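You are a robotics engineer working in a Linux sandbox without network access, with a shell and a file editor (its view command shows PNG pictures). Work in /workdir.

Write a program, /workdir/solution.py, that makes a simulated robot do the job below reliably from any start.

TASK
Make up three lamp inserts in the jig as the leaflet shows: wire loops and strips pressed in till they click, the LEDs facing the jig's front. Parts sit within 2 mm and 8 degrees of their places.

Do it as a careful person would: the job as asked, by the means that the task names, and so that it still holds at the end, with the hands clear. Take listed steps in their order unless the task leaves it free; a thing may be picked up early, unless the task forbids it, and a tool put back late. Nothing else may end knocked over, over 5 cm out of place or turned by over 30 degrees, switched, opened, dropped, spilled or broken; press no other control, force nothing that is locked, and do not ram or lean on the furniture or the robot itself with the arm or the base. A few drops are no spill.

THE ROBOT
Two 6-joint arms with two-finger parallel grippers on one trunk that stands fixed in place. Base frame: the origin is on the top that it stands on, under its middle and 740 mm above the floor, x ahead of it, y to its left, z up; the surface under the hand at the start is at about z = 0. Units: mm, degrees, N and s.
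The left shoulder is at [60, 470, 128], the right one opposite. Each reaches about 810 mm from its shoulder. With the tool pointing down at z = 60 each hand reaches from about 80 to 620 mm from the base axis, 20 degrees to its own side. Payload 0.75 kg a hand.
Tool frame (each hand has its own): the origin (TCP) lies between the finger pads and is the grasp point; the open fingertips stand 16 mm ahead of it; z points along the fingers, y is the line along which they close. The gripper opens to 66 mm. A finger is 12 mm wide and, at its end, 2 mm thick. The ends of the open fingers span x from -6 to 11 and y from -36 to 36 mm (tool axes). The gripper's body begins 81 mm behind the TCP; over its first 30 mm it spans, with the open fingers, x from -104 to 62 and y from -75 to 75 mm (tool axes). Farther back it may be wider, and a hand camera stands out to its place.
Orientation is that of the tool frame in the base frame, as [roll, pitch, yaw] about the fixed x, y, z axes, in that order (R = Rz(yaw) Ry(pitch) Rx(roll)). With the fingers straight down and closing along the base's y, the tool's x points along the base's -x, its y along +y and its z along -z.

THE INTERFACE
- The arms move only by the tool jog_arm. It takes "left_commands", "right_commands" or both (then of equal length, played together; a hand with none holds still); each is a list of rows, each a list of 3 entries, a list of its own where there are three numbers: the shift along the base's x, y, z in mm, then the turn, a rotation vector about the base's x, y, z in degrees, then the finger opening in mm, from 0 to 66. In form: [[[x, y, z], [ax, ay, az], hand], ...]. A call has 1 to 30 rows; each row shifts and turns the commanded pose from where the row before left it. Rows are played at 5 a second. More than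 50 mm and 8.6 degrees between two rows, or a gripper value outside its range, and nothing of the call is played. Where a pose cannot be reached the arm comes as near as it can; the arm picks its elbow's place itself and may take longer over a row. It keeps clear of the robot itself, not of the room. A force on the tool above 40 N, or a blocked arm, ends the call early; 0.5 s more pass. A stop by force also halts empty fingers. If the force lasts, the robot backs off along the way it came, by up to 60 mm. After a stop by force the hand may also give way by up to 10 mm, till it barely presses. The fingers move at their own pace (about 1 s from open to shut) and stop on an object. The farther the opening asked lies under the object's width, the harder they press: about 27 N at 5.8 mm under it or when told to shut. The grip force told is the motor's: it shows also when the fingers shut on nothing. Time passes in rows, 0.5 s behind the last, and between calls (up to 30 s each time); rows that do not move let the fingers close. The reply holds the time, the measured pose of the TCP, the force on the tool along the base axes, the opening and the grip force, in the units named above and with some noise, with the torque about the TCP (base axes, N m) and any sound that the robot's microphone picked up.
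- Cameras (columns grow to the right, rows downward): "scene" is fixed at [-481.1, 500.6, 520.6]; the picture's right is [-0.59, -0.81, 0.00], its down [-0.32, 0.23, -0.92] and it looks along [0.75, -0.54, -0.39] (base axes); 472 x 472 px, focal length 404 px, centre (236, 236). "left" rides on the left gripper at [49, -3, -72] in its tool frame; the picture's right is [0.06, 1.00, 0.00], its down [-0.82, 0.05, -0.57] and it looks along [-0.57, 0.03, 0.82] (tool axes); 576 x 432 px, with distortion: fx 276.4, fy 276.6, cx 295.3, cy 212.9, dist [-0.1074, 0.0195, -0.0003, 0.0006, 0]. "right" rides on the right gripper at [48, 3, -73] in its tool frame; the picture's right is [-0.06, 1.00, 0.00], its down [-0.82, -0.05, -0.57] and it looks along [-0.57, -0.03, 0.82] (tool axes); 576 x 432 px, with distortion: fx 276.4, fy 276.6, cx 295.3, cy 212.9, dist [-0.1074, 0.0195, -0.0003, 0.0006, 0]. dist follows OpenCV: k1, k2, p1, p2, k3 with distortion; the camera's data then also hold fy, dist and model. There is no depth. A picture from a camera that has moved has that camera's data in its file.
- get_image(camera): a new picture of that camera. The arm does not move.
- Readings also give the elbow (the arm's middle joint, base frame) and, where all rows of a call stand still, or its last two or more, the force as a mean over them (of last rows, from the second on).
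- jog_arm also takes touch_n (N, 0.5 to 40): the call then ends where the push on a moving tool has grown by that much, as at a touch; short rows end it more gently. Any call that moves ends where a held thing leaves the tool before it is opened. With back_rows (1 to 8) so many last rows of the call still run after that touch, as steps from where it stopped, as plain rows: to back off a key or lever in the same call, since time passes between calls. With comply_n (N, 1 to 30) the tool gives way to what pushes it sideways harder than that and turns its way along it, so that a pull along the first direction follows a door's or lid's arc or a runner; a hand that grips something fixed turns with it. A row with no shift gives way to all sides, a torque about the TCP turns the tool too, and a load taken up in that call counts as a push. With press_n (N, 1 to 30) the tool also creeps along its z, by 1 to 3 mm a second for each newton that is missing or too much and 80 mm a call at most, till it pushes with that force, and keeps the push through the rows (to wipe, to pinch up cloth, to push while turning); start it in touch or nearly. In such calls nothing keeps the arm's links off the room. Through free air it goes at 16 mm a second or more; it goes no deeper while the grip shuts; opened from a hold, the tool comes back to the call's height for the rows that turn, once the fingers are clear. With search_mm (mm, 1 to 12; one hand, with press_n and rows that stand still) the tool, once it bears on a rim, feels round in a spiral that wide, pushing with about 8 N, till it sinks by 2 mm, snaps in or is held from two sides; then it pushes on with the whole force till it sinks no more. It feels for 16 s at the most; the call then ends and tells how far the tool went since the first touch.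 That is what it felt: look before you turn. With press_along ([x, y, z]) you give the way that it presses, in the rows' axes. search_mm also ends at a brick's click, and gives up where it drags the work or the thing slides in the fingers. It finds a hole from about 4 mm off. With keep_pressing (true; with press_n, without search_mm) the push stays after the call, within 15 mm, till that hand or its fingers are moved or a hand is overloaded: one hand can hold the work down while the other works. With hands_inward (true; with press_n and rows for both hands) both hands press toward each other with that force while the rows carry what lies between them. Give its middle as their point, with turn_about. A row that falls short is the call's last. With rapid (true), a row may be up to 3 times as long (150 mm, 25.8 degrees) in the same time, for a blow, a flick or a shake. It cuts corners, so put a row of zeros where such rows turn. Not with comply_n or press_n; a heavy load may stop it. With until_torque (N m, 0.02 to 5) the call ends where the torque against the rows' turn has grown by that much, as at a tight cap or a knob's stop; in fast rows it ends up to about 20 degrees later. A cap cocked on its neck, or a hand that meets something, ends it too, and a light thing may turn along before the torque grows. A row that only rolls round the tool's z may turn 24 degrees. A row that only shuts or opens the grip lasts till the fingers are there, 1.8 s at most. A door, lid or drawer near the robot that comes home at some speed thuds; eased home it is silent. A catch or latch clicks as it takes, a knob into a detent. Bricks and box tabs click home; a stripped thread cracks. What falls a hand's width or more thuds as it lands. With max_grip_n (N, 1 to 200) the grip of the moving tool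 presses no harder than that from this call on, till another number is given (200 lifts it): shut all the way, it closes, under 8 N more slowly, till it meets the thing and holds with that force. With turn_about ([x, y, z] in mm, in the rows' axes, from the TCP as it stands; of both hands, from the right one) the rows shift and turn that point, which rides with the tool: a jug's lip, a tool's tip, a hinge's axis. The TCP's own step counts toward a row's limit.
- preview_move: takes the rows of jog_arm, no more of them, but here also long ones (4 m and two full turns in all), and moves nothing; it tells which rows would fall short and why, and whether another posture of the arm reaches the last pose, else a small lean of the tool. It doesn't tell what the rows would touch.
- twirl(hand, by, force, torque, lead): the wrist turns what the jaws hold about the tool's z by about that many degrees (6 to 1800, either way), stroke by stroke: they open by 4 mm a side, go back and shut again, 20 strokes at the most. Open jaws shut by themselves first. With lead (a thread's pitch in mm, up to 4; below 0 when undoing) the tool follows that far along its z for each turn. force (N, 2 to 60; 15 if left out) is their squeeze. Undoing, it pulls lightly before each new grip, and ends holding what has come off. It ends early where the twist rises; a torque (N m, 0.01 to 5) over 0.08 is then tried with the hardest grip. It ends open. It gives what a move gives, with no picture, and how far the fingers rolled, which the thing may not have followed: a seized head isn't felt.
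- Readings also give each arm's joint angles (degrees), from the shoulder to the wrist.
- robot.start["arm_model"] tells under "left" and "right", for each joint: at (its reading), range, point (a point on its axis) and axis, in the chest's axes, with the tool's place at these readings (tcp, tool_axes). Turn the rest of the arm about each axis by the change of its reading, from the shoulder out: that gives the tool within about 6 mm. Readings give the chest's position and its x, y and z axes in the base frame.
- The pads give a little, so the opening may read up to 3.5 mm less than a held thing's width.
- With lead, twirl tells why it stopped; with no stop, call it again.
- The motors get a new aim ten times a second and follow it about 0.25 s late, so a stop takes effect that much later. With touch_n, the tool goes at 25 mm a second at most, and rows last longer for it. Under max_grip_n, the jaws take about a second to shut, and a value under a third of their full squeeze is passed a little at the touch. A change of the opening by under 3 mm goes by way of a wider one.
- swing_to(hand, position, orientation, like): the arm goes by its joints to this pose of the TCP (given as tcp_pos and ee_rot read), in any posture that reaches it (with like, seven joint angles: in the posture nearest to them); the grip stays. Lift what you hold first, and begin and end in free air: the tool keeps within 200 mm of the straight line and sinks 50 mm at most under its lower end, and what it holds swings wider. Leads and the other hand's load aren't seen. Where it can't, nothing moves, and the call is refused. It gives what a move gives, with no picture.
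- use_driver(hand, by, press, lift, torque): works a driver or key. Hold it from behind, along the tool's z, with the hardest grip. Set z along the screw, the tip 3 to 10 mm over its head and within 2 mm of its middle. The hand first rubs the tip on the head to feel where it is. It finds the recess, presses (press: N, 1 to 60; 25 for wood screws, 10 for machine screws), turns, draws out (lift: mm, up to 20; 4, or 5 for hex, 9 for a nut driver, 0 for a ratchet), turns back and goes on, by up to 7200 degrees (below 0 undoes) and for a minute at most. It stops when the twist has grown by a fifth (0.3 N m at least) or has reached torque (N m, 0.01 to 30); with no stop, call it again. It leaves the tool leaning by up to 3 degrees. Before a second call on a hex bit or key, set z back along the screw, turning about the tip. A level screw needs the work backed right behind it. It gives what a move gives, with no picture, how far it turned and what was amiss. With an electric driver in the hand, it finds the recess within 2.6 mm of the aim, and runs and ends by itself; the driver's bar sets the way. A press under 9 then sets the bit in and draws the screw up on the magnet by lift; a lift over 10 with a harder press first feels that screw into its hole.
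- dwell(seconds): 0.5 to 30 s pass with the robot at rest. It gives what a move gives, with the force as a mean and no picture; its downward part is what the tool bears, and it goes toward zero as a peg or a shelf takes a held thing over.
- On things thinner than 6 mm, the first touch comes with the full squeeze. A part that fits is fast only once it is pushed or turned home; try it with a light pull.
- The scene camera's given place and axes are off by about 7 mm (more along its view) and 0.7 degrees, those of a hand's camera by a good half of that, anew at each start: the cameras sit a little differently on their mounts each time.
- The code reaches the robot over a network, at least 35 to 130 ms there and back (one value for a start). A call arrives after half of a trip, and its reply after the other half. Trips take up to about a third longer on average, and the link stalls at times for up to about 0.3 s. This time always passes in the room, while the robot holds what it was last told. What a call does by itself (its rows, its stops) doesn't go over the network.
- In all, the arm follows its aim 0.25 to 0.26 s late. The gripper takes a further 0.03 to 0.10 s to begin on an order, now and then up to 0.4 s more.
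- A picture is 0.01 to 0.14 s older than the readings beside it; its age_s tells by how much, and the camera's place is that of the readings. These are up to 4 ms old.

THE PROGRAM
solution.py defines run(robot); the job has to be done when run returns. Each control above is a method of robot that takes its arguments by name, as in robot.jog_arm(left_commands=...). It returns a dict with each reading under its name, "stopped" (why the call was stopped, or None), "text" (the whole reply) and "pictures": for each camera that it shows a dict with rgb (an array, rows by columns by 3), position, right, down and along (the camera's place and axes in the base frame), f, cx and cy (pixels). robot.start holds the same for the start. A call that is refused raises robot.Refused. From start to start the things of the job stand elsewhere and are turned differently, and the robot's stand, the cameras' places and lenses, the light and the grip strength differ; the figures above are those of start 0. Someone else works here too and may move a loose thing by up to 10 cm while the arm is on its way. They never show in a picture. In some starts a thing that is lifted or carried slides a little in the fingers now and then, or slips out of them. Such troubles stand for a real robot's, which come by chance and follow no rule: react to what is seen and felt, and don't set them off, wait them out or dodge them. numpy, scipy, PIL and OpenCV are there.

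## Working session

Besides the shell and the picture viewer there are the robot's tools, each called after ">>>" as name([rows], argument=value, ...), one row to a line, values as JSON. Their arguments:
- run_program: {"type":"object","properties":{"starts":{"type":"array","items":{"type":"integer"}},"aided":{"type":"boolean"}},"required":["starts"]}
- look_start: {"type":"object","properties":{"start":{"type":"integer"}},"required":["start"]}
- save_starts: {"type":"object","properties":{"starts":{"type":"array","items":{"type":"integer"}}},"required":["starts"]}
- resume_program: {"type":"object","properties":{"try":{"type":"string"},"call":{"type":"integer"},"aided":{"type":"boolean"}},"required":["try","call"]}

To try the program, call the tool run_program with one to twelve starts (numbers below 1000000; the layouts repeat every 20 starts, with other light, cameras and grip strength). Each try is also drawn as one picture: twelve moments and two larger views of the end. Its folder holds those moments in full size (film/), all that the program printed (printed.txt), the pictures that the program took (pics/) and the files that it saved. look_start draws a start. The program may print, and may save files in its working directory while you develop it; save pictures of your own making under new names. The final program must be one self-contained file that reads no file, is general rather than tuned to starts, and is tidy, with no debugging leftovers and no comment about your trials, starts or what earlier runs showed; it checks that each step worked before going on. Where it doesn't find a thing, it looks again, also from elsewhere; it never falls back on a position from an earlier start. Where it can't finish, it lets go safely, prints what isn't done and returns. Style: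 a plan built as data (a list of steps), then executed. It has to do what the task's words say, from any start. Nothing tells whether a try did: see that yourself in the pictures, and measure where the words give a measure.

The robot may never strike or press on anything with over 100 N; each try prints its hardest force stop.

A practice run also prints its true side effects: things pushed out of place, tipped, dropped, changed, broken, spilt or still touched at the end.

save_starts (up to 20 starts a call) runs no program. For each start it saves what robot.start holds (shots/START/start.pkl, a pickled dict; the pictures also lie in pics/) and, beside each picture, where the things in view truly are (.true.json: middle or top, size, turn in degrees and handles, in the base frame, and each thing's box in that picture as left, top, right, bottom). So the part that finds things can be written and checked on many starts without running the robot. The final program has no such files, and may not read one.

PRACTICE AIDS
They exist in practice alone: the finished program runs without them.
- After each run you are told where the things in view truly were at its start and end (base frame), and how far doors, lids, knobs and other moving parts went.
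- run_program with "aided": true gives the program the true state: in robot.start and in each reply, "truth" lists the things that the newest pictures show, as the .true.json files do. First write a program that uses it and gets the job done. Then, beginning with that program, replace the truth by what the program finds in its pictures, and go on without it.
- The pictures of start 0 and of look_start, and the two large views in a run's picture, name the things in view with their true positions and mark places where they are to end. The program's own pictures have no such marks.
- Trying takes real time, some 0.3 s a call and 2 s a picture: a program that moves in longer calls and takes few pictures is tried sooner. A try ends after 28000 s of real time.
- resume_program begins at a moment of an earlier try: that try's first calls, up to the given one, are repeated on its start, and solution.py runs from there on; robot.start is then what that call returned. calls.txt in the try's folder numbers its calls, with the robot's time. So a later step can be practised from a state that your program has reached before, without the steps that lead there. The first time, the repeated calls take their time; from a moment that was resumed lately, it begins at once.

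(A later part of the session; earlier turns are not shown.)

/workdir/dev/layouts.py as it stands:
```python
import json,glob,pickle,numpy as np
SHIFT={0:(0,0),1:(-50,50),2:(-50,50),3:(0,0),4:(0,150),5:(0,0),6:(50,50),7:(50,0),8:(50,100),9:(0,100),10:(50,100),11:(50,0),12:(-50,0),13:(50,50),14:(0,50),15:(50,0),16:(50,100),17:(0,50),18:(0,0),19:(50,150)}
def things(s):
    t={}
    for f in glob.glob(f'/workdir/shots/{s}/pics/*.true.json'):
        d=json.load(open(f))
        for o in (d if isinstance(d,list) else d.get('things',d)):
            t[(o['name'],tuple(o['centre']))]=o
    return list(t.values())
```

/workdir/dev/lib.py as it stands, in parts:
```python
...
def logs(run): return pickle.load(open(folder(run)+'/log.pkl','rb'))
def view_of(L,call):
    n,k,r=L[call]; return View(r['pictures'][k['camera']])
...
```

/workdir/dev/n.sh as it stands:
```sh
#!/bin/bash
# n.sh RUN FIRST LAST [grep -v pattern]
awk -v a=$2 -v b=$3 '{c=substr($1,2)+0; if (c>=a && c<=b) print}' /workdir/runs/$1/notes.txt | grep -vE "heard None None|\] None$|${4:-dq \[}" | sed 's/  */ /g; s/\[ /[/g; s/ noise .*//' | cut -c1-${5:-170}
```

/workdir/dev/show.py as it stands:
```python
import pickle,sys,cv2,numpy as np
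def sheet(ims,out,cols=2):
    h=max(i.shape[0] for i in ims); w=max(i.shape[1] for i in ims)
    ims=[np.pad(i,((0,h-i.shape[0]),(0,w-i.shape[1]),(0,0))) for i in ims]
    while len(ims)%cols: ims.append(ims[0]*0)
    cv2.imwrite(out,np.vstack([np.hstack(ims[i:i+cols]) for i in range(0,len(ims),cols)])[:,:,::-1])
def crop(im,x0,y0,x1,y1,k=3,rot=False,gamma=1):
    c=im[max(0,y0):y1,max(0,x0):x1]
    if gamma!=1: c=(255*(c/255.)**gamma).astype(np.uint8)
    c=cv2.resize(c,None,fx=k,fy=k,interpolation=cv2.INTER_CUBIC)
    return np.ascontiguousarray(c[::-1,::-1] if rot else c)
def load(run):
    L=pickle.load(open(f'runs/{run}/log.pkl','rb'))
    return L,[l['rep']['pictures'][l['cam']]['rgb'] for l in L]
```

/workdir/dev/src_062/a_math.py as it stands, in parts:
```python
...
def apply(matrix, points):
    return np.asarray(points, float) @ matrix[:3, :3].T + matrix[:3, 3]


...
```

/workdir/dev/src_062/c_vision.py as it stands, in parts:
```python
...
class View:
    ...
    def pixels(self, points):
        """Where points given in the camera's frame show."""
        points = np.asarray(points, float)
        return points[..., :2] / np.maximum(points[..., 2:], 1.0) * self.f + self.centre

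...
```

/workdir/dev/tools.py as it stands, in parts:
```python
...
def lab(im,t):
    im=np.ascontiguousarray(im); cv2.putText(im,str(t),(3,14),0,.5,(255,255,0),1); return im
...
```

```bash
cd /workdir; dev/n.sh 063_start219 373 430
```

```text
[373] heard pop None
[375] see strip True 0.86 inn [0.91 -0.35 0.21 -1.11 -1.05 0.07] prior [0.4 1.1 0.98 2.18 0.42 0.8 ]
[375] see cap True 0.85 inn [0.81 0.23 -0.08 0.19 -0.11 -0.2 ] prior [0.41 0.51 0.55 0.37 0.38 0.41]
[376] see cap True 0.57 inn [0.46 0.41 1.41 -0.07 -0.08 -0.21] prior [0.6 0.37 0.54 0.31 0.32 0.35]
[376] see strip True 0.67 inn [0.21 0.26 0.9 0.09 0.18 1.04] prior [0.56 0.99 0.96 1.89 0.4 0.81]
[376] doubt True True [0.29 0.42 0.63 0.82 0.4 0.83] pinch [-1.94 0.03 0.64 -0.09 -1.08 -0.35]
[376] press 0 [0. 0.04 -1.05 -0.23 -1.34 -0.04] False [0.5, -0.6, 0.8]
[377] press 0 [-0.07 0.06 -1. -0.15 -1.43 -0.12] False [-2.9, -0.3, 3.3]
[378] press 3 [-0.07 -0.36 -0.66 -0.31 -1.25 0.04] False [-0.3, -1.4, 8.5]
[379] press 6 [-0.01 -2.8 -0.7 -1.2 -0.22 1.36] False [-0.5, -2.5, 14.0]
[380] press 9 [-0.35 -5.73 0.1 -2.27 0.5 2.48] False [-0.7, -2.6, 18.8]
[381] eased [-0.4 -6.31 -0.69 -2.57 0.81 2.79] False [1.2, -2.0, 4.3]
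[382] see strip True 0.65 inn [-0.02 -0.75 1.03 -2.74 -0.24 0.02] prior [0.27 2.33 1.23 2.15 0.32 0.79]
[382] see cap True 0.81 inn [-0.2 -0.17 0.45 1.53 0.66 -1.29] prior [1.37 0.92 1.05 0.36 0.4 0.42]
[383] see cap True 0.64 inn [0.93 -0.2 1.79 0.36 0.53 -0.73] prior [0.6 0.37 0.54 0.28 0.3 0.32]
[383] see strip True 0.61 inn [0.01 6.46 1.34 5.22 0.24 1.07] prior [0.55 1.83 1.26 1.74 0.42 0.84]
[383] doubt True True [0.31 0.46 0.7 0.78 0.39 0.83] pinch [-3.08 0.05 1.01 -0.16 -5.55 -0.31]
[383] press 0 [-0.26 -0.55 -0.83 1.58 0.58 2.33] False [1.2, -2.0, 4.3]
[384] press 0 [-1.12 -0.2 -1.02 0.98 -0.17 1.02] False [1.2, 0.3, -1.8]
[385] press 3 [-0.22 -0.55 -0.4 0.65 0.08 1.59] False [0.1, -2.6, 5.5]
[386] press 3 [-0.19 -0.85 -0.37 0.41 -0.23 1.54] False [-2.3, -2.0, 7.6]
[387] press 6 [-0.48 -1.99 0.05 -0.34 0.25 2.05] False [-1.1, -2.7, 13.0]
[388] press 9 [-0.32 -4.92 0.4 -1.6 0.97 3.36] False [0.6, -2.5, 19.6]
[389] eased [0.5 -5.27 -0.39 -1.79 0.87 3.58] False [2.8, -2.6, 2.5]
[390] see strip True 0.81 inn [-0.52 0.99 0.81 -1.82 0.25 0.33] prior [0.28 2.34 1.27 2.14 0.33 0.8 ]
[390] see cap True 0.73 inn [0.19 0.46 0.74 2.61 0.92 -1.96] prior [1.42 0.97 1.06 0.34 0.4 0.42]
[391] see cap True 0.61 inn [0.78 0.19 1.72 0.58 1.01 -0.75] prior [0.6 0.37 0.54 0.26 0.28 0.29]
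[391] see strip True 0.58 inn [0.14 5.83 1.79 5.4 0.23 1.09] prior [0.55 1.82 1.3 1.71 0.42 0.85]
[391] doubt True True [0.32 0.49 0.73 0.8 0.38 0.83] pinch [-4.15 0.08 0.76 -0.43 -10.29 -0.06]
[391] press 0 [0.06 -0.18 -0.55 2.4 0.75 2.8 ] False [2.8, -2.6, 2.5]
[392] press 0 [-1.01 -0.3 -0.84 1.45 0.18 1.31] False [3.6, 0.5, -3.3]
[393] press 3 [-0.1 -0.85 -0.16 1.07 0.17 1.61] False [-1.0, -2.7, 3.7]
[394] press 3 [-0.15 -1.54 -0.09 0.67 -0.2 1.43] False [-1.0, -1.9, 6.8]
[395] press 6 [-0.57 -2.49 0.19 -0.12 0.38 2.38] False [-1.2, -3.2, 12.8]
[396] press 9 [-0.85 -5.01 0.63 -1.31 0.88 3.52] False [-0.7, -2.6, 19.0]
[397] eased [-1. -5.47 -0.08 -1.55 1.05 3.57] False [1.7, -1.5, 4.1]
[398] see strip True 0.85 inn [0.15 5.08 3.25 2.04 -0.32 -0.12] prior [0.28 2.34 1.28 2.15 0.33 0.8 ]
[398] see cap True 0.71 inn [-0.55 0.38 0.4 2.5 0.39 -1.52] prior [1.46 1. 1.07 0.32 0.39 0.42]
[399] see cap True 0.60 inn [0.61 0.39 1.18 0.56 0.86 -0.53] prior [0.6 0.37 0.54 0.25 0.27 0.28]
[399] see strip True 0.56 inn [0.16 4.02 1.46 3.81 0.12 0.91] prior [0.56 1.9 1.31 1.78 0.41 0.85]
[399] doubt True True [0.32 0.51 0.73 0.82 0.36 0.83] pinch [-5.16 0.08 0.61 -0.36 -15.11 -0.1 ]
[402] see ring True 0.73 inn [-1.08 2.73 -0.9 -0.18 -0.37 1.38] prior [0.85 0.81 0.7 0.27 0.35 0.44]
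[402] see cap True 0.79 inn [0.5 -0.07 -1. -1.19 -0.8 -1.21] prior [0.52 0.64 0.67 1.03 1.03 2.02]
[403] see ring True 0.59 inn [-0.88 1.17 -0.79 -0.02 0.28 -0.04] prior [0.62 0.4 0.6 0.18 0.23 0.28]
[403] see cap True 0.66 inn [1.03 0.98 0.51 -0.26 0.38 -0.5 ] prior [0.52 0.46 0.48 0.54 0.54 0.65]
[403] seated False True [0.21 0.31 -0.3 0.25 -0.38 -0.93]
[403] TROUBLE the strip doesn't sit right
[403] == 4 back loop in the left ring wall 92
[404] TROUBLE the left arm has no free way
[404] == 4 back loop in the left ring wall 97
[404] TROUBLE the left arm has no free way
[404] == 4 back loop in the left ring wall 97
[406] see cap True 0.73 inn [-0.21 0.96 -1.28 -0.24 -0.13 0.15] prior [6.91 4.14 4.79 1.02 1.34 1.42]
[406] see loop True 0.87 inn [-0.18 -0.55 0.38 -0.1 0.36 -0.68] prior [0.45 0.91 0.74 1.1 1.1 2.08]
[407] settled [-0.14 0.1 0.01 -0.15 0.08 -0.21] 0
[408] see cap True 0.73 inn [-0.01 0.13 0.15 -0.05 -0.06 0.02] prior [0.53 0.85 0.7 0.45 0.45 0.57]
[408] see loop True 0.83 inn [0.06 -0.15 0.1 0.16 -0.16 -0.39] prior [0.35 0.66 0.49 1. 0.85 1.53]
[409] heard pop None
[409] step [-1.67 -4.05 -1.67 -0.18 0.15 -0.43]
[410] step [-1.77 -3.83 -1.43 0.28 0.35 -0.05]
[411] step [-1.95 -3.81 -1.5 0.04 0.39 -0.2 ]
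[412] step [-2.62 -0.3 0.96 0.37 -0.18 -0.99]
[413] step [-1.68 -0.45 0.48 0.42 -0.2 -0.5 ]
[414] step [-1.76 -0.22 0.26 0.52 -0.26 -0.55]
[415] settled [-1.34 -0.34 0.17 0.48 -0.25 -0.35] 6
[416] heard pop None
[416] shut 1.40 23.20 [-0.5 -1.34 0.18 0.08 0.49 0.42]
[416] press 0 [0.75 1.92 -0.25 0.11 0.22 1.32] False [0.9, 1.3, 0.8]
[417] heard snap None
[417] press 0 [0.73 2.01 -0.06 0.08 -0.04 0.98] True [1.0, 2.4, 3.8]
[418] press 3 [0.49 1.7 0.28 -0.13 0.22 1.15] True [-0.2, 1.2, 9.0]
[419] eased [0.21 1.61 0.21 -0.33 0.39 1.47] True [0.7, 1.6, 8.3]
[422] see ring True 0.41 inn [-0.16 1.06 -0.26 0.3 -0.47 1.18] prior [0.57 0.69 0.54 0.38 0.48 0.58]
[422] see cap False 0.20 inn [0.24 -0.18 -0.23 -1.12 -0.1 -1.35] prior [0.5 0.64 0.63 1.06 1.05 2.04]
[422] see cap False 0.19 inn [0.1 -0.4 -0.26 -1.79 0.42 -0.62] prior [2.91 2.06 2.42 3.2 3.22 6.36]
[422] vantage 160.00 61.64 30.86 40.00 180.00 12.00 [30.] [-73.95 10.12 120.33 42.39 67.73 52.95]
[425] see jig True 0.38 inn [-0.62 -1.86 0.28 -0.53 0.01 0.42] prior [3.77 5.16 3.96 1.04 0.85 0.97]
[425] see ring False 0.28 inn [0.38 0.02 -0.47 0.42 0.07 -0.18] prior [0.77 0.49 0.97 0.42 0.39 0.47]
[425] see ring False 0.29 inn [0.37 0. -0.63 0.42 -0.07 -0.3 ] prior [1.91 2.71 2.05 0.66 0.52 0.68]
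[425] see cap False 0.13 inn [0.74 1.14 -1.89 -1.79 1.41 -2.93] prior [0.89 0.67 1.11 1.14 1.14 2.09]
[425] see cap False 0.13 inn [-1.04 0.97 0.39 0.92 0.83 -1.03] prior [2.3 3. 2.6 3.25 3.23 6.37]
[425] vantage 160.00 62.22 88.55 40.00 180.00 12.00 [30.] [-8.35 -2.22 137.13 -53.15 52.63 -61.84]
[428] see jig True 0.43 inn [-1.94 0.43 -1.04 -0.11 0.05 -0.12] prior [7. 3.5 5.01 0.79 1.08 1.17]
[428] see ring True 0.42 inn [0.19 0.15 -0.82 0.15 0.12 0.21] prior [0.52 0.63 0.78 0.3 0.47 0.4 ]
[428] see cap False 0.25 inn [-0.11 0.46 0. -2.14 -0.04 1.26] prior [0.51 0.61 0.85 1.09 1.12 2.06]
[428] see cap False 0.27 inn [0.25 0.71 -0.87 -3.17 -2.15 -0.68] prior [3.06 2.05 2.53 3.21 3.24 6.36]
[428] vantage 195.00 51.63 30.98 50.00 180.00 12.00 [30.] [85.54 60.84 31.42 -45.29 62.71 -112.02]
[430] see jig True 0.63 inn [-1.9 1.19 -1.3 -0.15 -0.15 0.42] prior [10.01 9.31 11.81 1.92 1.64 1.66]
[430] see ring True 0.40 inn [-0.63 -0.34 -1.17 0.14 0.22 0.07] prior [0.76 0.52 1.19 0.31 0.67 0.36]
[430] see cap False 0.18 inn [0.24 0.42 -0.86 -0.21 0.45 -1.11] prior [0.74 0.6 1.03 1.08 1.22 2.05]
[430] see cap False 0.22 inn [1.7 -3.86 2.82 5.6 2.55 10.61] prior [3.24 2.78 3.99 3.23 3.27 6.36]
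[430] vantage 235.00 44.65 60.77 70.00 180.00 25.00 [18.42] [76.51 33.68 90.23 -129.32 20.2 -43.1 ]
```

View /workdir/runs/063_start219/film.png

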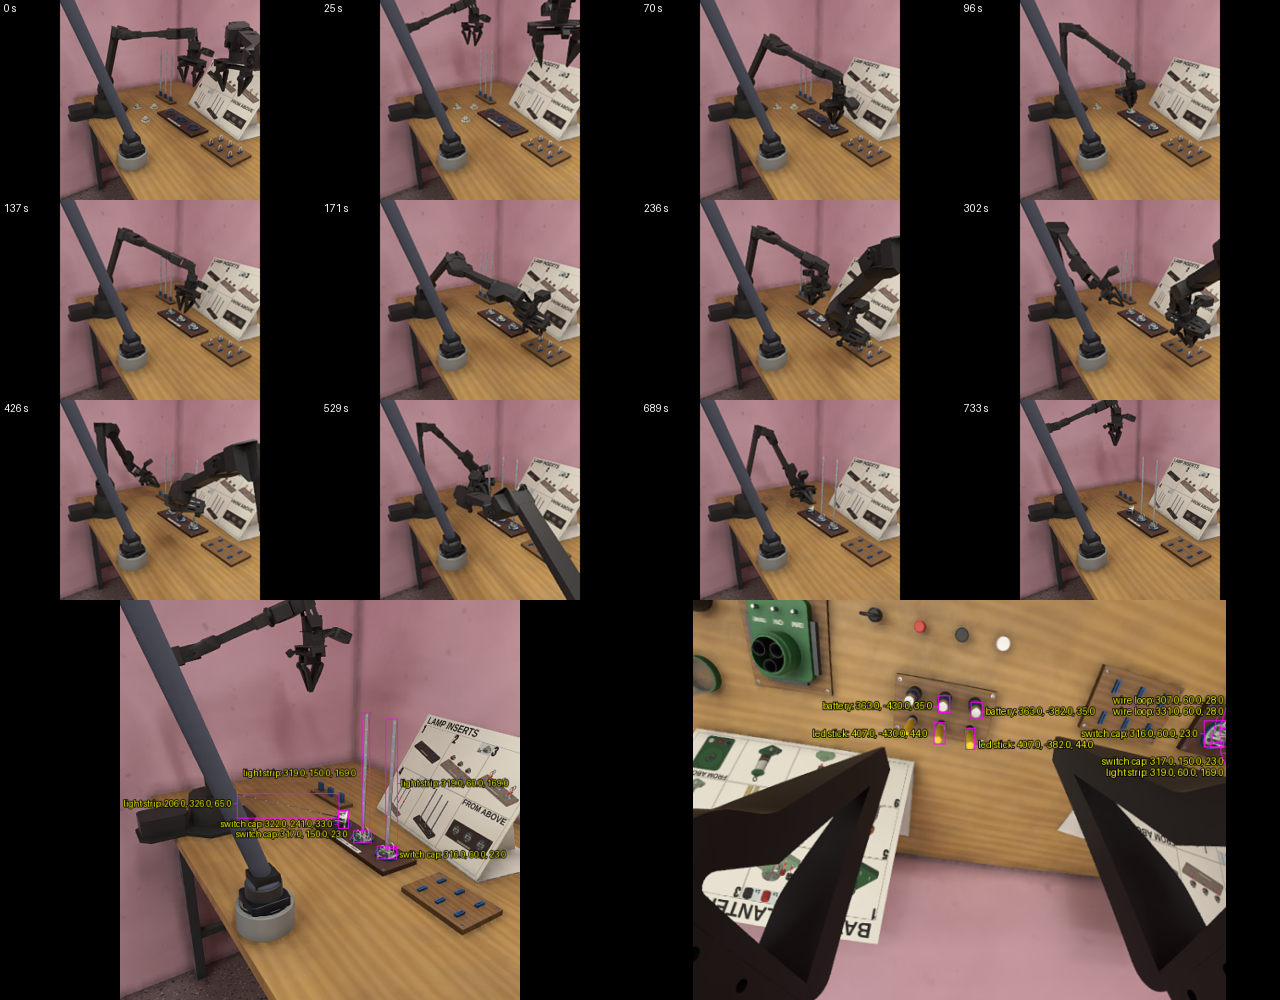

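```bash
cd /workdir; cat dev/pops.py; grep -l "heard.*pop" runs/*/notes.txt | tr '\n' ' '; echo; cat src/j_grasps.py | sed -n 1,110p; ls runs/063_start219/pics | head -12
```

```text
exec(open('/workdir/dev/lib.py').read())
import re
for f in sorted(sum((glob.glob(f'/workdir/runs/{r}*/log.pkl') for r in sys.argv[1:]),[])):
    L,M=pickle.load(open(f,'rb')); notes=open(f.replace('log.pkl','notes.txt')).read()
    for c,(n,k,r) in L.items():
        if r.get('heard')=='snap' and n=='jog_arm':
            side='left' if 'left_commands' in k else 'right'
            fz,zs=[],[]; d=c
            while d in L and L[d][0]=='jog_arm' and L[d][1].get(side+'_commands',[[0,0,1]])[-1][2]==0:
                fz.append(L[d][2][side+'_ft_force'][2]); zs.append(L[d][2][side+'_tcp_pos'][2]); d+=1
            if d not in L or L[d][0]!='jog_arm' or side+'_commands' not in L[d][1]: continue
            z0=L[c-1][2].get(side+'_tcp_pos',[0,0,np.nan])[2]
            jump=np.array(L[d][2][side+'_tcp_pos'])-L[d-1][2][side+'_tcp_pos']
            pops=[e-c for e in range(c,d+2) if e in L and 'pop' in str(L[e][2].get('heard'))]
            print(f.split('/')[-2][1:].replace('_start',':'),c,'loop' if r[side+'_gripper_width']>1 else 'strip','F',np.round(fz).astype(int),'dz',np.round(np.array(zs)-z0,1),'jump',jump.round(1),'POP '+str(pops) if pops else '')
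runs/019_start0/notes.txt runs/021_start2/notes.txt runs/021_start3/notes.txt runs/021_start4/notes.txt runs/021_start5/notes.txt runs/029_start48/notes.txt runs/029_start49/notes.txt runs/029_start52/notes.txt runs/032_start73/notes.txt runs/036_start103/notes.txt runs/036_start107/notes.txt runs/037_start134/notes.txt runs/038_start144/notes.txt runs/062_start219/notes.txt runs/062_start221/notes.txt runs/063_start219/notes.txt 


# ---------------------------------------------------------------- choosing a hand and a grasp

STANDOFF = 35.0


class Grasp:
    """A pose of the tool in a part's frame, with the middle of the fingers' ends at `tip`.

    The tool leans about the line along which it closes; a positive lean puts its camera beneath.
    With a skew it comes at the part that much askew, and the fingers may turn the part as they shut.
    """

    def __init__(self, yaw, lean, tip, width, cost, skew=0, slack=14):
        self.tool = pose(tip, turn(Z * yaw) @ turn(Y * -lean) @ DOWN) @ pose(-TIP)
        self.coming = flat(0, 0, 0, skew) @ self.tool
        self.width, self.opening, self.skew, self.cost = width, width + slack + 2 * (skew != 0), skew, cost + (skew / 5) ** 2

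    def empty(self, width):
        return width <= max(self.width - 3.5, 0.14 * self.width)

    def holds(self, width):
        return not self.empty(width) and width < self.width + 1.5 + 0.25 * abs(self.skew)


class Handling:
    """How a part is held and put in.

    It meets its holder's funnel `mouth` mm above its seat and is through it at `throat`. It takes up to `push` N.
    """

    def __init__(self, grasps, lift=30, mouth=6.5, throat=4.0, push=6, clicks=False):
        self.grasps, self.costs = grasps, np.array([grasp.cost for grasp in grasps])
        self.lift, self.mouth, self.throat, self.push, self.clicks = lift, mouth, throat, push, clicks


def dip(lean):
    return 5 * abs(np.sin(np.radians(lean)))


def face_grasps(yaws, heights):
    return [Grasp(yaw, lean, turn(Z * yaw) @ (2.5, 0, height), 1.8, ((lean - 60) / 15) ** 2 + ((height - 50) / 20) ** 2)
            for yaw in yaws for lean in range(60, 77, 4) for height in heights]


SKEWS = (0, 12, -12, 20, -20)
# across the cap's tower, along it, and along its block: yaws, the lowest height of the fingers, width, cost and skews
CAP_HOLDS = [((90, 270), 14.2, 6.36, 0.2, SKEWS), ((0, 180), 14.2, 15.18, 2.0, SKEWS), ((0, 180), 6.0, 25.5, 0.0, (0,))]
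HANDLING = {
    CAP: Handling([Grasp(yaw, lean, Z * (low + dip(lean)), width, ((lean - 5) / 25) ** 2 + cost, skew)
                   for yaws, low, width, cost, skews in CAP_HOLDS for yaw in yaws for skew in skews
                   for lean in (*range(-50, 51, 10), 55, 60, 68)]),
    LOOP: Handling([Grasp(yaw, lean, Z * 17.4, 1.9, ((lean - 15) / 20) ** 2)
                    for yaw in (90, 270) for lean in range(-30, 51, 5)], 30, 5.9, 4.1, 12, True),
    STRIP: Handling(face_grasps((90, 270), range(48, 80, 5)), 40, 8.5, 6.5, 12, True)}
# how each hand takes a strip from the other: the right one only holds it, for the left one to take it and put it in
PASSING = {"left": Handling(face_grasps([90], (63, 68, 73)), 0), "right": Handling(face_grasps([270], (33, 38)), 0)}
# an overturned cap is held across its disc, from the side
BY_RIM = Handling([Grasp(yaw, lean, Z * 1.9 + turn(Z * yaw) @ turn(Y * -lean) @ Z * -4.5, 42.0,
                         (abs(lean) - 60) / 8 + (lean < 0))
                   for side in (0, 180) for yaw in range(side - 60, side + 61, 10)
                   for lean in (*range(60, 141, 10), *range(-140, -59, 10))])
# a loop that lies flat is held from leg to leg, with the fingers' ends on the ground
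BY_LEGS = Handling([Grasp(yaw, lean, (-1.5, 0, 10), 16.0, 0, slack=8) for yaw, lean in ((0, 90), (180, -90))])
STOWING = {LOOP: (LOOP_RACK, Handling([], 30, 5.3, 4.3)), STRIP: (STRIP_RACK, Handling([], 40, 29.7, 27.0))}


def backed(tool, distance):
    return tool @ pose(-Z * distance)


def effort(bench, arm, handling, at, part=None):
    """How awkward each grasp is for an arm, to take a part or to leave one at a pose; infinite where it won't do."""
    tools = at @ np.array([grasp.coming if part else grasp.tool for grasp in handling.grasps])
    joints = inverse(arm.side, np.array([tools, pose(Z * handling.lift) @ tools, backed(tools, STANDOFF)]))
    margin = np.where(np.ptp(joints, axis=0).max(1) < 50, in_range(joints).min(0), -1)
    for inset in bench.inside(part):
        margin[[inset.kind is STRIP or grasp.width < 20 for grasp in handling.grasps]] = -1
    near = [thing for thing in bench.things if thing.kind is not LEAFLET and norm((thing.at - at)[:2, 3]) < 30]
    exempt = [part, *near, *getattr(part, "ground", ()), *map(bench.held, bench.arms.values())]
    obstacles = np.concatenate([bench.obstacles(exempt), [TABLE]])
    openings, gap = np.array([grasp.opening for grasp in handling.grasps]), np.full(len(tools), -1.0)
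    for opening in np.unique(openings[margin > 0]):
        these = (margin > 0) & (openings == opening)
        gap[these] = Room(arm.side, obstacles, hand_boxes(opening)).clearance(joints[:, these]).reshape(3, -1).min(0)
    cost = (np.square(np.maximum(0, 14 - margin) / 7) + np.square(np.maximum(0, 16 - gap) / 5)
            + np.square(np.maximum(0, 62 - joints[0, :, 2]) / 12))
    return np.where(gap > 2, cost, np.inf)


class Way:
    """An arm and a grasp that take a part to a pose."""

    def __init__(self, cost, arm, part, grasp, goal):
        self.cost, self.arm, self.part, self.grasp, self.goal = cost, arm, part, grasp, goal


def likeness(grasps, others):
    """For each grasp, how many of the others come from much the same direction."""
    turns = np.array([grasp.coming[:3, :3] for grasp in grasps])
    return sum(np.exp(10 * ((turns * other.coming[:3, :3]).sum((1, 2)) - 3)) for other in others)


def choose(bench, parts, goals, extras=None, handling=None):
    """The least awkward way to take one of these parts to one of these poses, each of which may have an extra cost."""
    handling, ways = handling or HANDLING[parts[0].kind], []
    grasps, extras = handling.grasps, np.zeros(len(goals)) if extras is None else extras
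    for arm in bench.arms.values():
        leaving = [effort(bench, arm, handling, goal) + extra for goal, extra in zip(goals, extras)]
419_left.json
419_left.png
420_right.json
420_right.png
426_left.json
426_left.png
427_right.json
427_right.png
434_left.json
434_left.png
435_right.json
435_right.png
```

```bash
cd /workdir; cat dev/seen.py; cat src/b_shapes_parts.py
```

```text
# seen.py RUN FIRST LAST [kind] : overlays of the measurements between two calls
exec(open('/workdir/dev/lib.py').read())
L,M=logs(sys.argv[1]); ims=[]
for m in M:
    if int(sys.argv[2])<=m[0]<=int(sys.argv[3]) and (len(sys.argv)<5 or m[1] in sys.argv[4].split(',')):
        ims.append(lab(overlay(view_of(L,m[0]),[(KINDS[m[1]].shape,m[3])],size=230),f'{m[0]} {m[1]} {m[4]:.2f} {m[5]}'))
sheet(ims,'/workdir/view/a.png',3)


def cap_shape():
    """Origin under the middle of the disc, x toward the tab."""
    shape = Shape()
    profile = ((21, 0), (21, 1.86), (19.75, 1.86), (19.75, 3.76), (18.41, 3.76), (18.41, 1.36), (0, 1.36))
    for outer, inner, colour in zip(profile, profile[1:], (SHADE, WHITE, SHADE, WHITE, GREY, GREY)):
        shape.strip(circle(*outer), circle(*inner), colour, 4 if inner[0] else 1)
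    shape.block(centred(0, 0, 6.48, 12.76, 12.54), 1.36, WHITE, SHADE)
    tower = [centred(0, 0, 3.18, 7.59, TOWER_TOP), centred(0, 0, 2.4, 6.81, TOWER_TOP), centred(0, 0, 1, 5.35, 19.24)]
    shape.socket(tower, 12.54, WHITE, SHADE, SHADE)
    for x, y in itertools.product((POST_X, -POST_X), (6.95, -6.95)):
        post = [centred(x, y, half, half, z) for half, z in ((2.85, POST_TOP), (2.23, POST_TOP), (0.72, 7.92))]
        shape.socket(post, 1.36, GREY, DARK, (85, 90, 88))
    shape.block(oblong(19.8, 25.31, -2.46, 2.46, 3.8), 0, WHITE, SHADE)
    shape.block(oblong(9.1, 14.3, -3.97, 3.97, 4.93), 1.36, COPPER, DARK)
    shape.add([centred(3.5, 10.89, 1.5, 0.3, 12.6), centred(3.5, 10.89, 0.3, 1.5, 12.6)], DARK)
    shape.add([centred(0, y, 2.4, 0.3, 12.6) for y in (7.81, -7.81)], DARK)
    shape.strip(circle(0, 0), circle(21, 0), WHITE).add(oblong(20.8, 25.31, -2.46, 2.46, 0)[::-1], WHITE)
    shape.add(centred(12.35, 0, 2.05, 3.0, -0.1)[::-1], (92, 70, 47))
    shape.strip(*(circle(radius, -0.1, 8) - (11.5, 4.8, 0) for radius in (0, 2.1)), SHADE)
    return shape.add([centred(0, y, 2.29, 1.71, 12.6) for y in (11.05, -11.05)], (110, 100, 96))


def loop_shape():
    """Origin between the tips of the pins, z up, y from leg to leg."""
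    def wire(path, radius):
        along = np.gradient(path, axis=0)
        across = np.cross(along / np.linalg.norm(along, axis=1, keepdims=True), X)
        section = circle(radius, 0, 8)[None]
        rings = path[:, None] + section[..., :1] * X + section[..., 1:2] * across[:, None]
        return np.stack([rings[:-1, :-1], rings[:-1, 1:], rings[1:, 1:], rings[1:, :-1]], 2)

    arch = [(0, 7.05 * x, 17.36 + 6.68 * y) for x, y, _ in circle(1, 0, 10, 0, 180)]
    body = wire(np.array([(0, 7.05, 5), (0, 7.05, 16.4), *arch, (0, -7.05, 16.4), (0, -7.05, 5)]), 0.95)
    shape = Shape()
    for part in np.split(body, (2, 5, 9, 12)):
        shape.add(part, (185, 183, 180))
    for y in (7.05, -7.05):
        shape.add(wire(np.array([(0, y, 0), (0, y, 5.0)]), 0.5), (110, 105, 100))
    return shape


def strip_shape():
    """Origin in the middle of the lower end, z up, the LEDs toward x."""
    shape, heights = Shape(100), np.linspace(0, STRIP_LENGTH, 25)[:, None] * Z
    edges = [corner + heights for corner in centred(0, 0, 0.5, 5, 0)]
    for first, second, colour in zip(edges, np.roll(edges, -1, 0), (RUST, STEEL, RUST, RUST)):
        shape.strip(second, first, colour, 8)
    face = pose(X * 0.7, turn(Y * 90))
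    shape.add(apply(face, [centred(-15.3, y, 1.0, 1.0, 0) for y in (2.5, -2.5)]), (150, 125, 110))
    shape.add(apply(face, [centred(-25.8, -0.8, 2.2, 0.9, 0), centred(-25.8, 2.8, 2.2, 0.6, 0)]), (70, 70, 80))
    return shape.add(apply(face, [centred(-z, 0, 1.7, 1.6, 0) for z in np.arange(50, 280, 28.0)]), (175, 170, 120))


def ring_shape():
    """Origin in the middle, on the plate; the gap is toward x."""
    def outline(radius, z):
        line = circle(radius, z, 17, 10, 350)
        line[[0, -1], 1] = 3.84, -3.84
        return line

    lines = [outline(*corner) for corner in ((27.2, 0), (27.2, 6.48), (23.53, 6.48), (21.59, 4.04), (21.59, 0))]
    ring = Shape()
    for outer, inner, colour, patches in zip(lines, lines[1:], (NAVY, BLUE, BLUE, NAVY), (4, 2, 6, 4)):
        ring.strip(outer, inner, colour, patches)
    return ring.add([lines[n][0] for n in (0, 1, 2, 4)], NAVY).add([lines[n][-1] for n in (4, 2, 1, 0)], NAVY)


def plate_shape():
    """The jig without its rings. Origin in the middle one, on the plate; the front is toward -x."""
    front, back = (np.linspace((x, -139.8, 0), (x, 139.8, 0), 15) for x in (-52, 43.7))
    rim = np.vstack([back, front[::-1]])
    shape = Shape().strip(back, front, PLATE, 3).sleeve(rim - Z * BOARD_TOP, rim, (40, 25, 20), 6)
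    return shape.add(oblong(-48.6, -37.4, -48.2, 48.2, 0.2), (170, 168, 160))


def rack_shape(board, holder, slot, height, seats):
    """Origin in the middle of the board's top."""
    shape = Shape().block(centred(0, 0, *board, 0), -BOARD_TOP, BOARD, (60, 42, 22))
    top, mouth = centred(0, 0, *holder, height), centred(0, 0, *slot, height)
    for seat in seats:
        shape.join(Shape().sleeve(top * [1, 1, 0], top, (36, 54, 90)).sleeve(top, mouth, BLUE, 1).add(mouth, NAVY), seat)
    return shape


def finger_shape(opening):
    """Both fingers, in the tool's frame."""
    tip, middle = oblong(-1.3, 8.6, 0, 2, 16), oblong(-16.2, 16.7, 4.1, 20, -25)
    root, carriage = oblong(-27, 25, 7, 25, -55), oblong(-27, 25, 7, 25, -75)
    finger = Shape().add(tip, BLACK).sleeve(middle, tip, BLACK).sleeve(root, middle, BLACK).sleeve(carriage, root, BLACK)
    shape = Shape().join(finger, pose(Y * opening / 2))
    finger.quads = (finger.quads * [1, -1, 1])[:, ::-1]
    return shape.join(finger, pose(-Y * opening / 2))


def finger_edges(opening):
    """Points on the edges that a hand's camera sees as the outline of its fingers, and those edges' directions."""
    edges = (((16.74, 20.05, -25), (8.57, 2.05, 16), 24), ((7.7, 0, 16), (-0.4, 0, 16), 5),
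             ((-1.28, -0.09, 16), (-21.65, 5.61, -40), 24))
    points, directions = [], []
    for sign, (first, last, count) in itertools.product((1, -1), edges):
        line = (np.linspace(first, last, count + 2)[1:-1] + Y * opening / 2) * [1, sign, 1]
        points.append(line)
        directions.append(np.gradient(line, axis=0) * sign)
    return np.concatenate(points), np.concatenate(directions)


def leaflet_shape():
    """Origin in the middle of the face's lower edge; it faces -x and leans back."""
    return Shape().join(Shape().add(oblong(0, 297, -210, 210, 0), WHITE), pose(rotation=turn(Y * -63)))
```

```bash
cd /workdir; for r in 036_start103 036_start107 037_start134 038_start144 062_start221 032_start73; do echo "== $r"; c=$(grep "heard.*pop" runs/$r/notes.txt | head -1 | sed 's/\[\([0-9]*\)\].*/\1/'); grep "==" runs/$r/notes.txt | awk -v c=$c '{n=substr($1,2)+0; if (n<=c) l=$0} END{print l}'; dev/n.sh $r $((c-6)) $((c+14)) "dq \[|see |doubt|step |settled" 130; done; python3 dev/pops.py 036 037 038 062 | grep POP
```

```text
== 036_start103
[122] == 5 front loop in the left ring wall 297
[140] press 0 [0.53 0.91 -1.76 0.8 0.12 -0.39] False [-2.8, -10.2, 1.8]
[141] heard snap None
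[141] press 0 [-0.09 -0.23 -1.45 0.69 0.14 0.1 ] True [0.3, 0.8, 1.1]
[142] heard pop None
[142] press 3 [0.65 1.61 0.04 1.13 -0.09 0.22] False [-4.1, -7.3, 1.8]
[143] heard snap None
[143] press 3 [0.48 1.53 -0.06 1.31 0.01 0.11] True [-4.5, -9.9, 3.1]
[144] press 3 [0.38 1.24 -0.17 1.32 0.04 0.47] True [-2.8, -7.2, 5.2]
[145] eased [0.29 0.88 -0.55 1.36 0.2 0.43] True [1.3, 1.0, 1.7]
[149] seated True True [0.23 0.72 -0.08 -0.22 -0.35 -0.64]
[149] == 6 back loop in the middle ring wall 365
[149] chosen loop 0.00 right [238.54 -228.64 12.04] 1.90 0.00
== 036_start107
[279] == 10 strip in the right ring wall 660
[300] press 0 [0.38 -0.37 -5.14 -0.3 -0.31 -0.13] False [-1.4, 3.0, 2.6]
[301] press 0 [-0.31 -0.81 -2.72 -0.5 -0.22 -0.15] False [-3.1, 3.7, 1.7]
[302] press 0 [-0.12 -0.05 -0.78 -0.32 -0.37 -0.17] False [-1.4, 3.0, 2.9]
[303] heard snap None
[303] press 0 [-0.7 0.34 -0.38 -0.15 -0.33 -0.23] True [-0.9, 2.2, 3.1]
[304] press 3 [-0.7 -0.41 0.16 -0.55 0.5 0.51] True [0.8, -1.7, 2.0]
[305] eased [-1.06 0.03 -0.36 -0.71 1.31 1.07] True [1.5, -3.0, 0.1]
[306] heard pop None
[309] press 0 [-0.88 0.2 -1.24 -2.11 1.57 0.8 ] False [0.7, -2.3, 0.7]
[310] press 0 [-0.08 0.11 -0.62 -2.13 0.78 0.36] False [-4.3, 5.9, 3.6]
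[311] heard snap None
[311] press 0 [0.61 0.43 0.02 -2.08 0.41 0.36] True [-3.4, 4.9, 2.8]
[312] press 3 [0.65 0.22 0.45 -2.18 0.71 0.68] True [-2.4, 3.2, 7.2]
[313] eased [0.24 0.1 0.36 -2.32 1.16 1.07] True [-0.1, -1.6, 2.0]
[317] seated True True [0.19 -0.12 -0.14 -0.13 -0. -0.92]
[317] == 11 strip in the middle ring wall 757
[317] chosen strip 0.01 left [420.09 290.88 11.92] 1.80 0.01
== 037_start134
[304] == 10 strip in the right ring wall 743
[331] press 0 [-0.15 0.52 -4.09 -0.75 0.07 0.2 ] False [-2.6, 4.0, 3.7]
[332] press 0 [-0.23 0.91 -1.61 -0.8 -0.44 -0.17] False [-2.9, 6.5, 3.9]
[333] press 0 [-0.29 1.04 -1.63 -0.74 -0.73 -0.37] False [-1.3, 6.4, 3.8]
[334] heard snap None
[334] press 3 [-0.35 -0.4 -0.21 -1.29 0.42 0.59] True [0.2, -0.6, -0.1]
[335] press 3 [-1.04 -0.45 -0.2 -1.35 0.85 0.84] True [-1.2, 1.7, 4.7]
[336] eased [-1.9 -0.28 -0.49 -1.4 1.57 1.23] True [2.1, -2.4, 1.2]
[337] heard pop None
[338] heard snap None
[340] press 0 [-0.61 0.18 -0.46 0.07 1.73 0.9 ] True [1.3, -1.8, 0.2]
[341] press 3 [-0.6 -0.07 -0.08 -0.19 1.61 0.72] True [-3.2, 3.6, 5.1]
[342] eased [-0.81 0.48 -0.03 -0.17 2.1 1.13] True [0.2, -0.8, 2.4]
[346] seated True True [-0.06 0.24 -0.09 -0.05 -0.01 -0.66]
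[346] == 11 strip in the middle ring wall 834
[346] chosen strip 0.01 left [360.8 341.55 11.93] 1.80 0.01
== 038_start144
[208] == 8 back loop in the right ring wall 452
[233] heard snap None
[233] press 0 [0.46 -0.48 -1.09 1.06 -0.68 -0.19] True [-4.6, -9.1, -0.6]
[234] heard pop None
[234] press 3 [0.17 1.32 -0.23 1.54 -0.54 -0.51] False [-2.4, -5.0, -0.7]
[235] heard snap None
[235] press 3 [-0.4 0.04 -0.31 1.39 -0.43 -0.34] True [-3.7, -8.2, 4.3]
[236] press 3 [-0.53 -0.27 -0.41 1.39 -0.34 -0.31] True [2.7, 2.6, 2.5]
[237] eased [-0.64 -0.25 -0.42 1.42 -0.18 -0.66] True [3.0, 6.2, 4.1]
[241] seated True True [-0.31 -0.03 -0.11 -0.01 0.16 -0.83]
[241] == 9 front loop in the right ring wall 506
[241] chosen loop 0.00 right [291.17 -170.75 11.97] 1.90 0.00
== 062_start221
[161] == 7 front loop in the middle ring wall 381
[179] heard snap None
[179] press 0 [0.53 0.29 -0.21 0.05 -0.55 -0.08] True [-2.4, -10.3, 1.5]
[180] press 3 [0.47 -0.36 -0.07 0.29 -0.59 -0.06] True [-4.4, -10.4, 5.5]
[181] heard pop None
[181] eased [0.1 0.02 -0.47 0.46 -0.48 -0.41] False [-1.5, -5.7, 0.0]
[182] heard snap None
[182] press 6 [0.16 0.01 0.35 0.62 -0.37 -0.7 ] True [-3.0, -7.6, 7.7]
[183] press 6 [0.09 -0.08 0.34 0.64 -0.24 -0.7 ] True [-2.4, -6.1, 9.3]
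[184] eased [-0.15 -0.28 0.35 0.78 -0.17 -1.2 ] True [-1.7, -5.6, 0.4]
[188] seated True True [-0.31 -0.09 -0.07 0.03 -0.2 0.18]
[188] == 8 back loop in the right ring wall 435
[188] chosen loop 0.00 right [245.92 -268.1 11.96] 1.90 0.00
== 032_start73
[321] == 12 strip in the left ring wall 739
[344] press 0 [-0.36 -0.97 -3.2 -0.52 -0.94 -0.76] False [-1.9, 2.1, 3.3]
[345] press 0 [-0.49 -0.22 -0.87 -0.46 -0.78 -0.49] False [-1.4, 0.4, 3.1]
[346] heard snap None
[346] press 0 [-0.69 -0.23 -0.37 -0.49 -1.01 -0.7 ] True [-2.6, 1.7, 1.5]
[347] press 3 [0.19 -0.96 0.41 -0.82 -0.75 -0.21] True [-1.9, 0.1, 6.4]
[348] press 3 [0.08 -1.05 0.35 -0.97 -0.72 -0.04] True [0.2, 0.8, 6.2]
[349] eased [-0.22 -1.15 0.18 -1.13 -0.53 0.09] True [2.0, -1.0, 3.1]
[350] heard pop None
[351] heard snap None
[353] press 0 [-0.38 0.21 -0.57 0.11 -0.52 0.68] True [-1.0, -0.1, -0.1]
[354] press 3 [0.22 -0.36 -0.1 -0.19 -0.29 1.15] True [-3.1, 0.7, 6.6]
[355] eased [0.03 -0.55 -0.23 -0.42 -0.31 1.23] True [2.7, -1.4, 0.6]
[359] seated True True [0.31 -0.01 -0.01 0.34 -0.04 0.22]
36:103 141 loop F [1 2 3 5 2] dz [-0.3 -1.8 -1.7 -1.6 -1.2] jump [ 0.   0.  -0.1] POP [1]
36:107 303 strip F [3 2 0] dz [-0.4 -0.9 -0.4] jump [ 0.1  0.6 -0.5] POP [3]
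37:134 334 strip F [0 5 1] dz [-1.3 -1.3 -1. ] jump [ 0.1  0.3 -0.4] POP [3]
38:144 233 loop F [-1 -1  4  2  4] dz [-7.  -7.9 -7.8 -7.7 -7.7] jump [-0.7 -1.  -0.1] POP [1]
62:219 370 strip F [4 9 4] dz [-1.  -1.5 -1.3] jump [-0.4 -0.1  0.3] POP [3]
62:221 179 loop F [2 6 0 8 9 0] dz [-8.8 -8.9 -8.5 -9.3 -9.3 -9.3] jump [0. 0. 0.] POP [2]
```

```bash
cd /workdir; cat dev/lib.py; python3 - <<'E'
exec(open('/workdir/dev/lib.py').read())
ims=[]
for run,calls in (('062_start219',(364,365,375,376)),('063_start219',(382,383,398,399,402,403))):
    L,M=logs(run)
    for c in calls:
        m=[m for m in M if m[0]==c and m[1]=='cap'][0]
        v=view_of(L,c)
        p=v.pixels(apply(m[3],np.array([[0,0,25.]])))[0]
        r=int(45*v.f/m[3][2,3])
        img=(np.clip(v.image,0,1)**2*255).astype(np.uint8)
        img=cv2.getRectSubPix(img,(2*r,2*r),tuple(map(float,p)))
        ims.append(lab(cv2.resize(img,(400,400),interpolation=cv2.INTER_CUBIC),f'{run} {c}'))
sheet(ims,'/workdir/view/a.png',4)
E
```

```text
import pickle,time,sys,os,json,glob
for f in sorted(glob.glob('/workdir/src/*.py')): exec(compile(open(f).read(),f,'exec'))
LAST,LOUD,RESUME=99,1,''
for f in ('dev/show.py','dev/layouts.py','dev/harness.py'): exec(open('/workdir/'+f).read())
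t=open('/workdir/dev/tools.py').read()
exec(t[t.index('def overlay'):t.index('def light_blob')]); exec(t[t.index('def calibrate'):t.index('def crude_mask')]); exec(t[t.index('def tcp_of'):])
KINDS={v.name:v for v in list(globals().values()) if isinstance(v,Kind)}
def folder(run): return glob.glob(f'/workdir/runs/{run}*')[0]
def logs(run): return pickle.load(open(folder(run)+'/log.pkl','rb'))
def view_of(L,call):
    n,k,r=L[call]; return View(r['pictures'][k['camera']])
def remake(L,m):
    """view with the fingers masked, and the scenery, for a logged measurement"""
    v=view_of(L,m[0]); hidden=rasterise(apply(inv(m[7]),finger_shape(m[8]).quads),v.f,v.centre,*v.size)[0]>=0
    v.usable=v.usable&(cv2.dilate(hidden.astype(np.uint8),np.ones((3,3),np.uint8))==0)
    def bounds(p): q=v.pixels(p); return q.min(0),q.max(0)
    lo,hi=bounds(apply(m[2],KINDS[m[1]].shape.corners)); around=[]
    for name,at in m[9]:
        p=apply(at,KINDS[name].shape.corners); a,b=bounds(p)
        if p[:,2].max()>20 and (a<hi+8).all() and (b>lo-8).all(): around.append((KINDS[name].shape,at))
    return v,around
```

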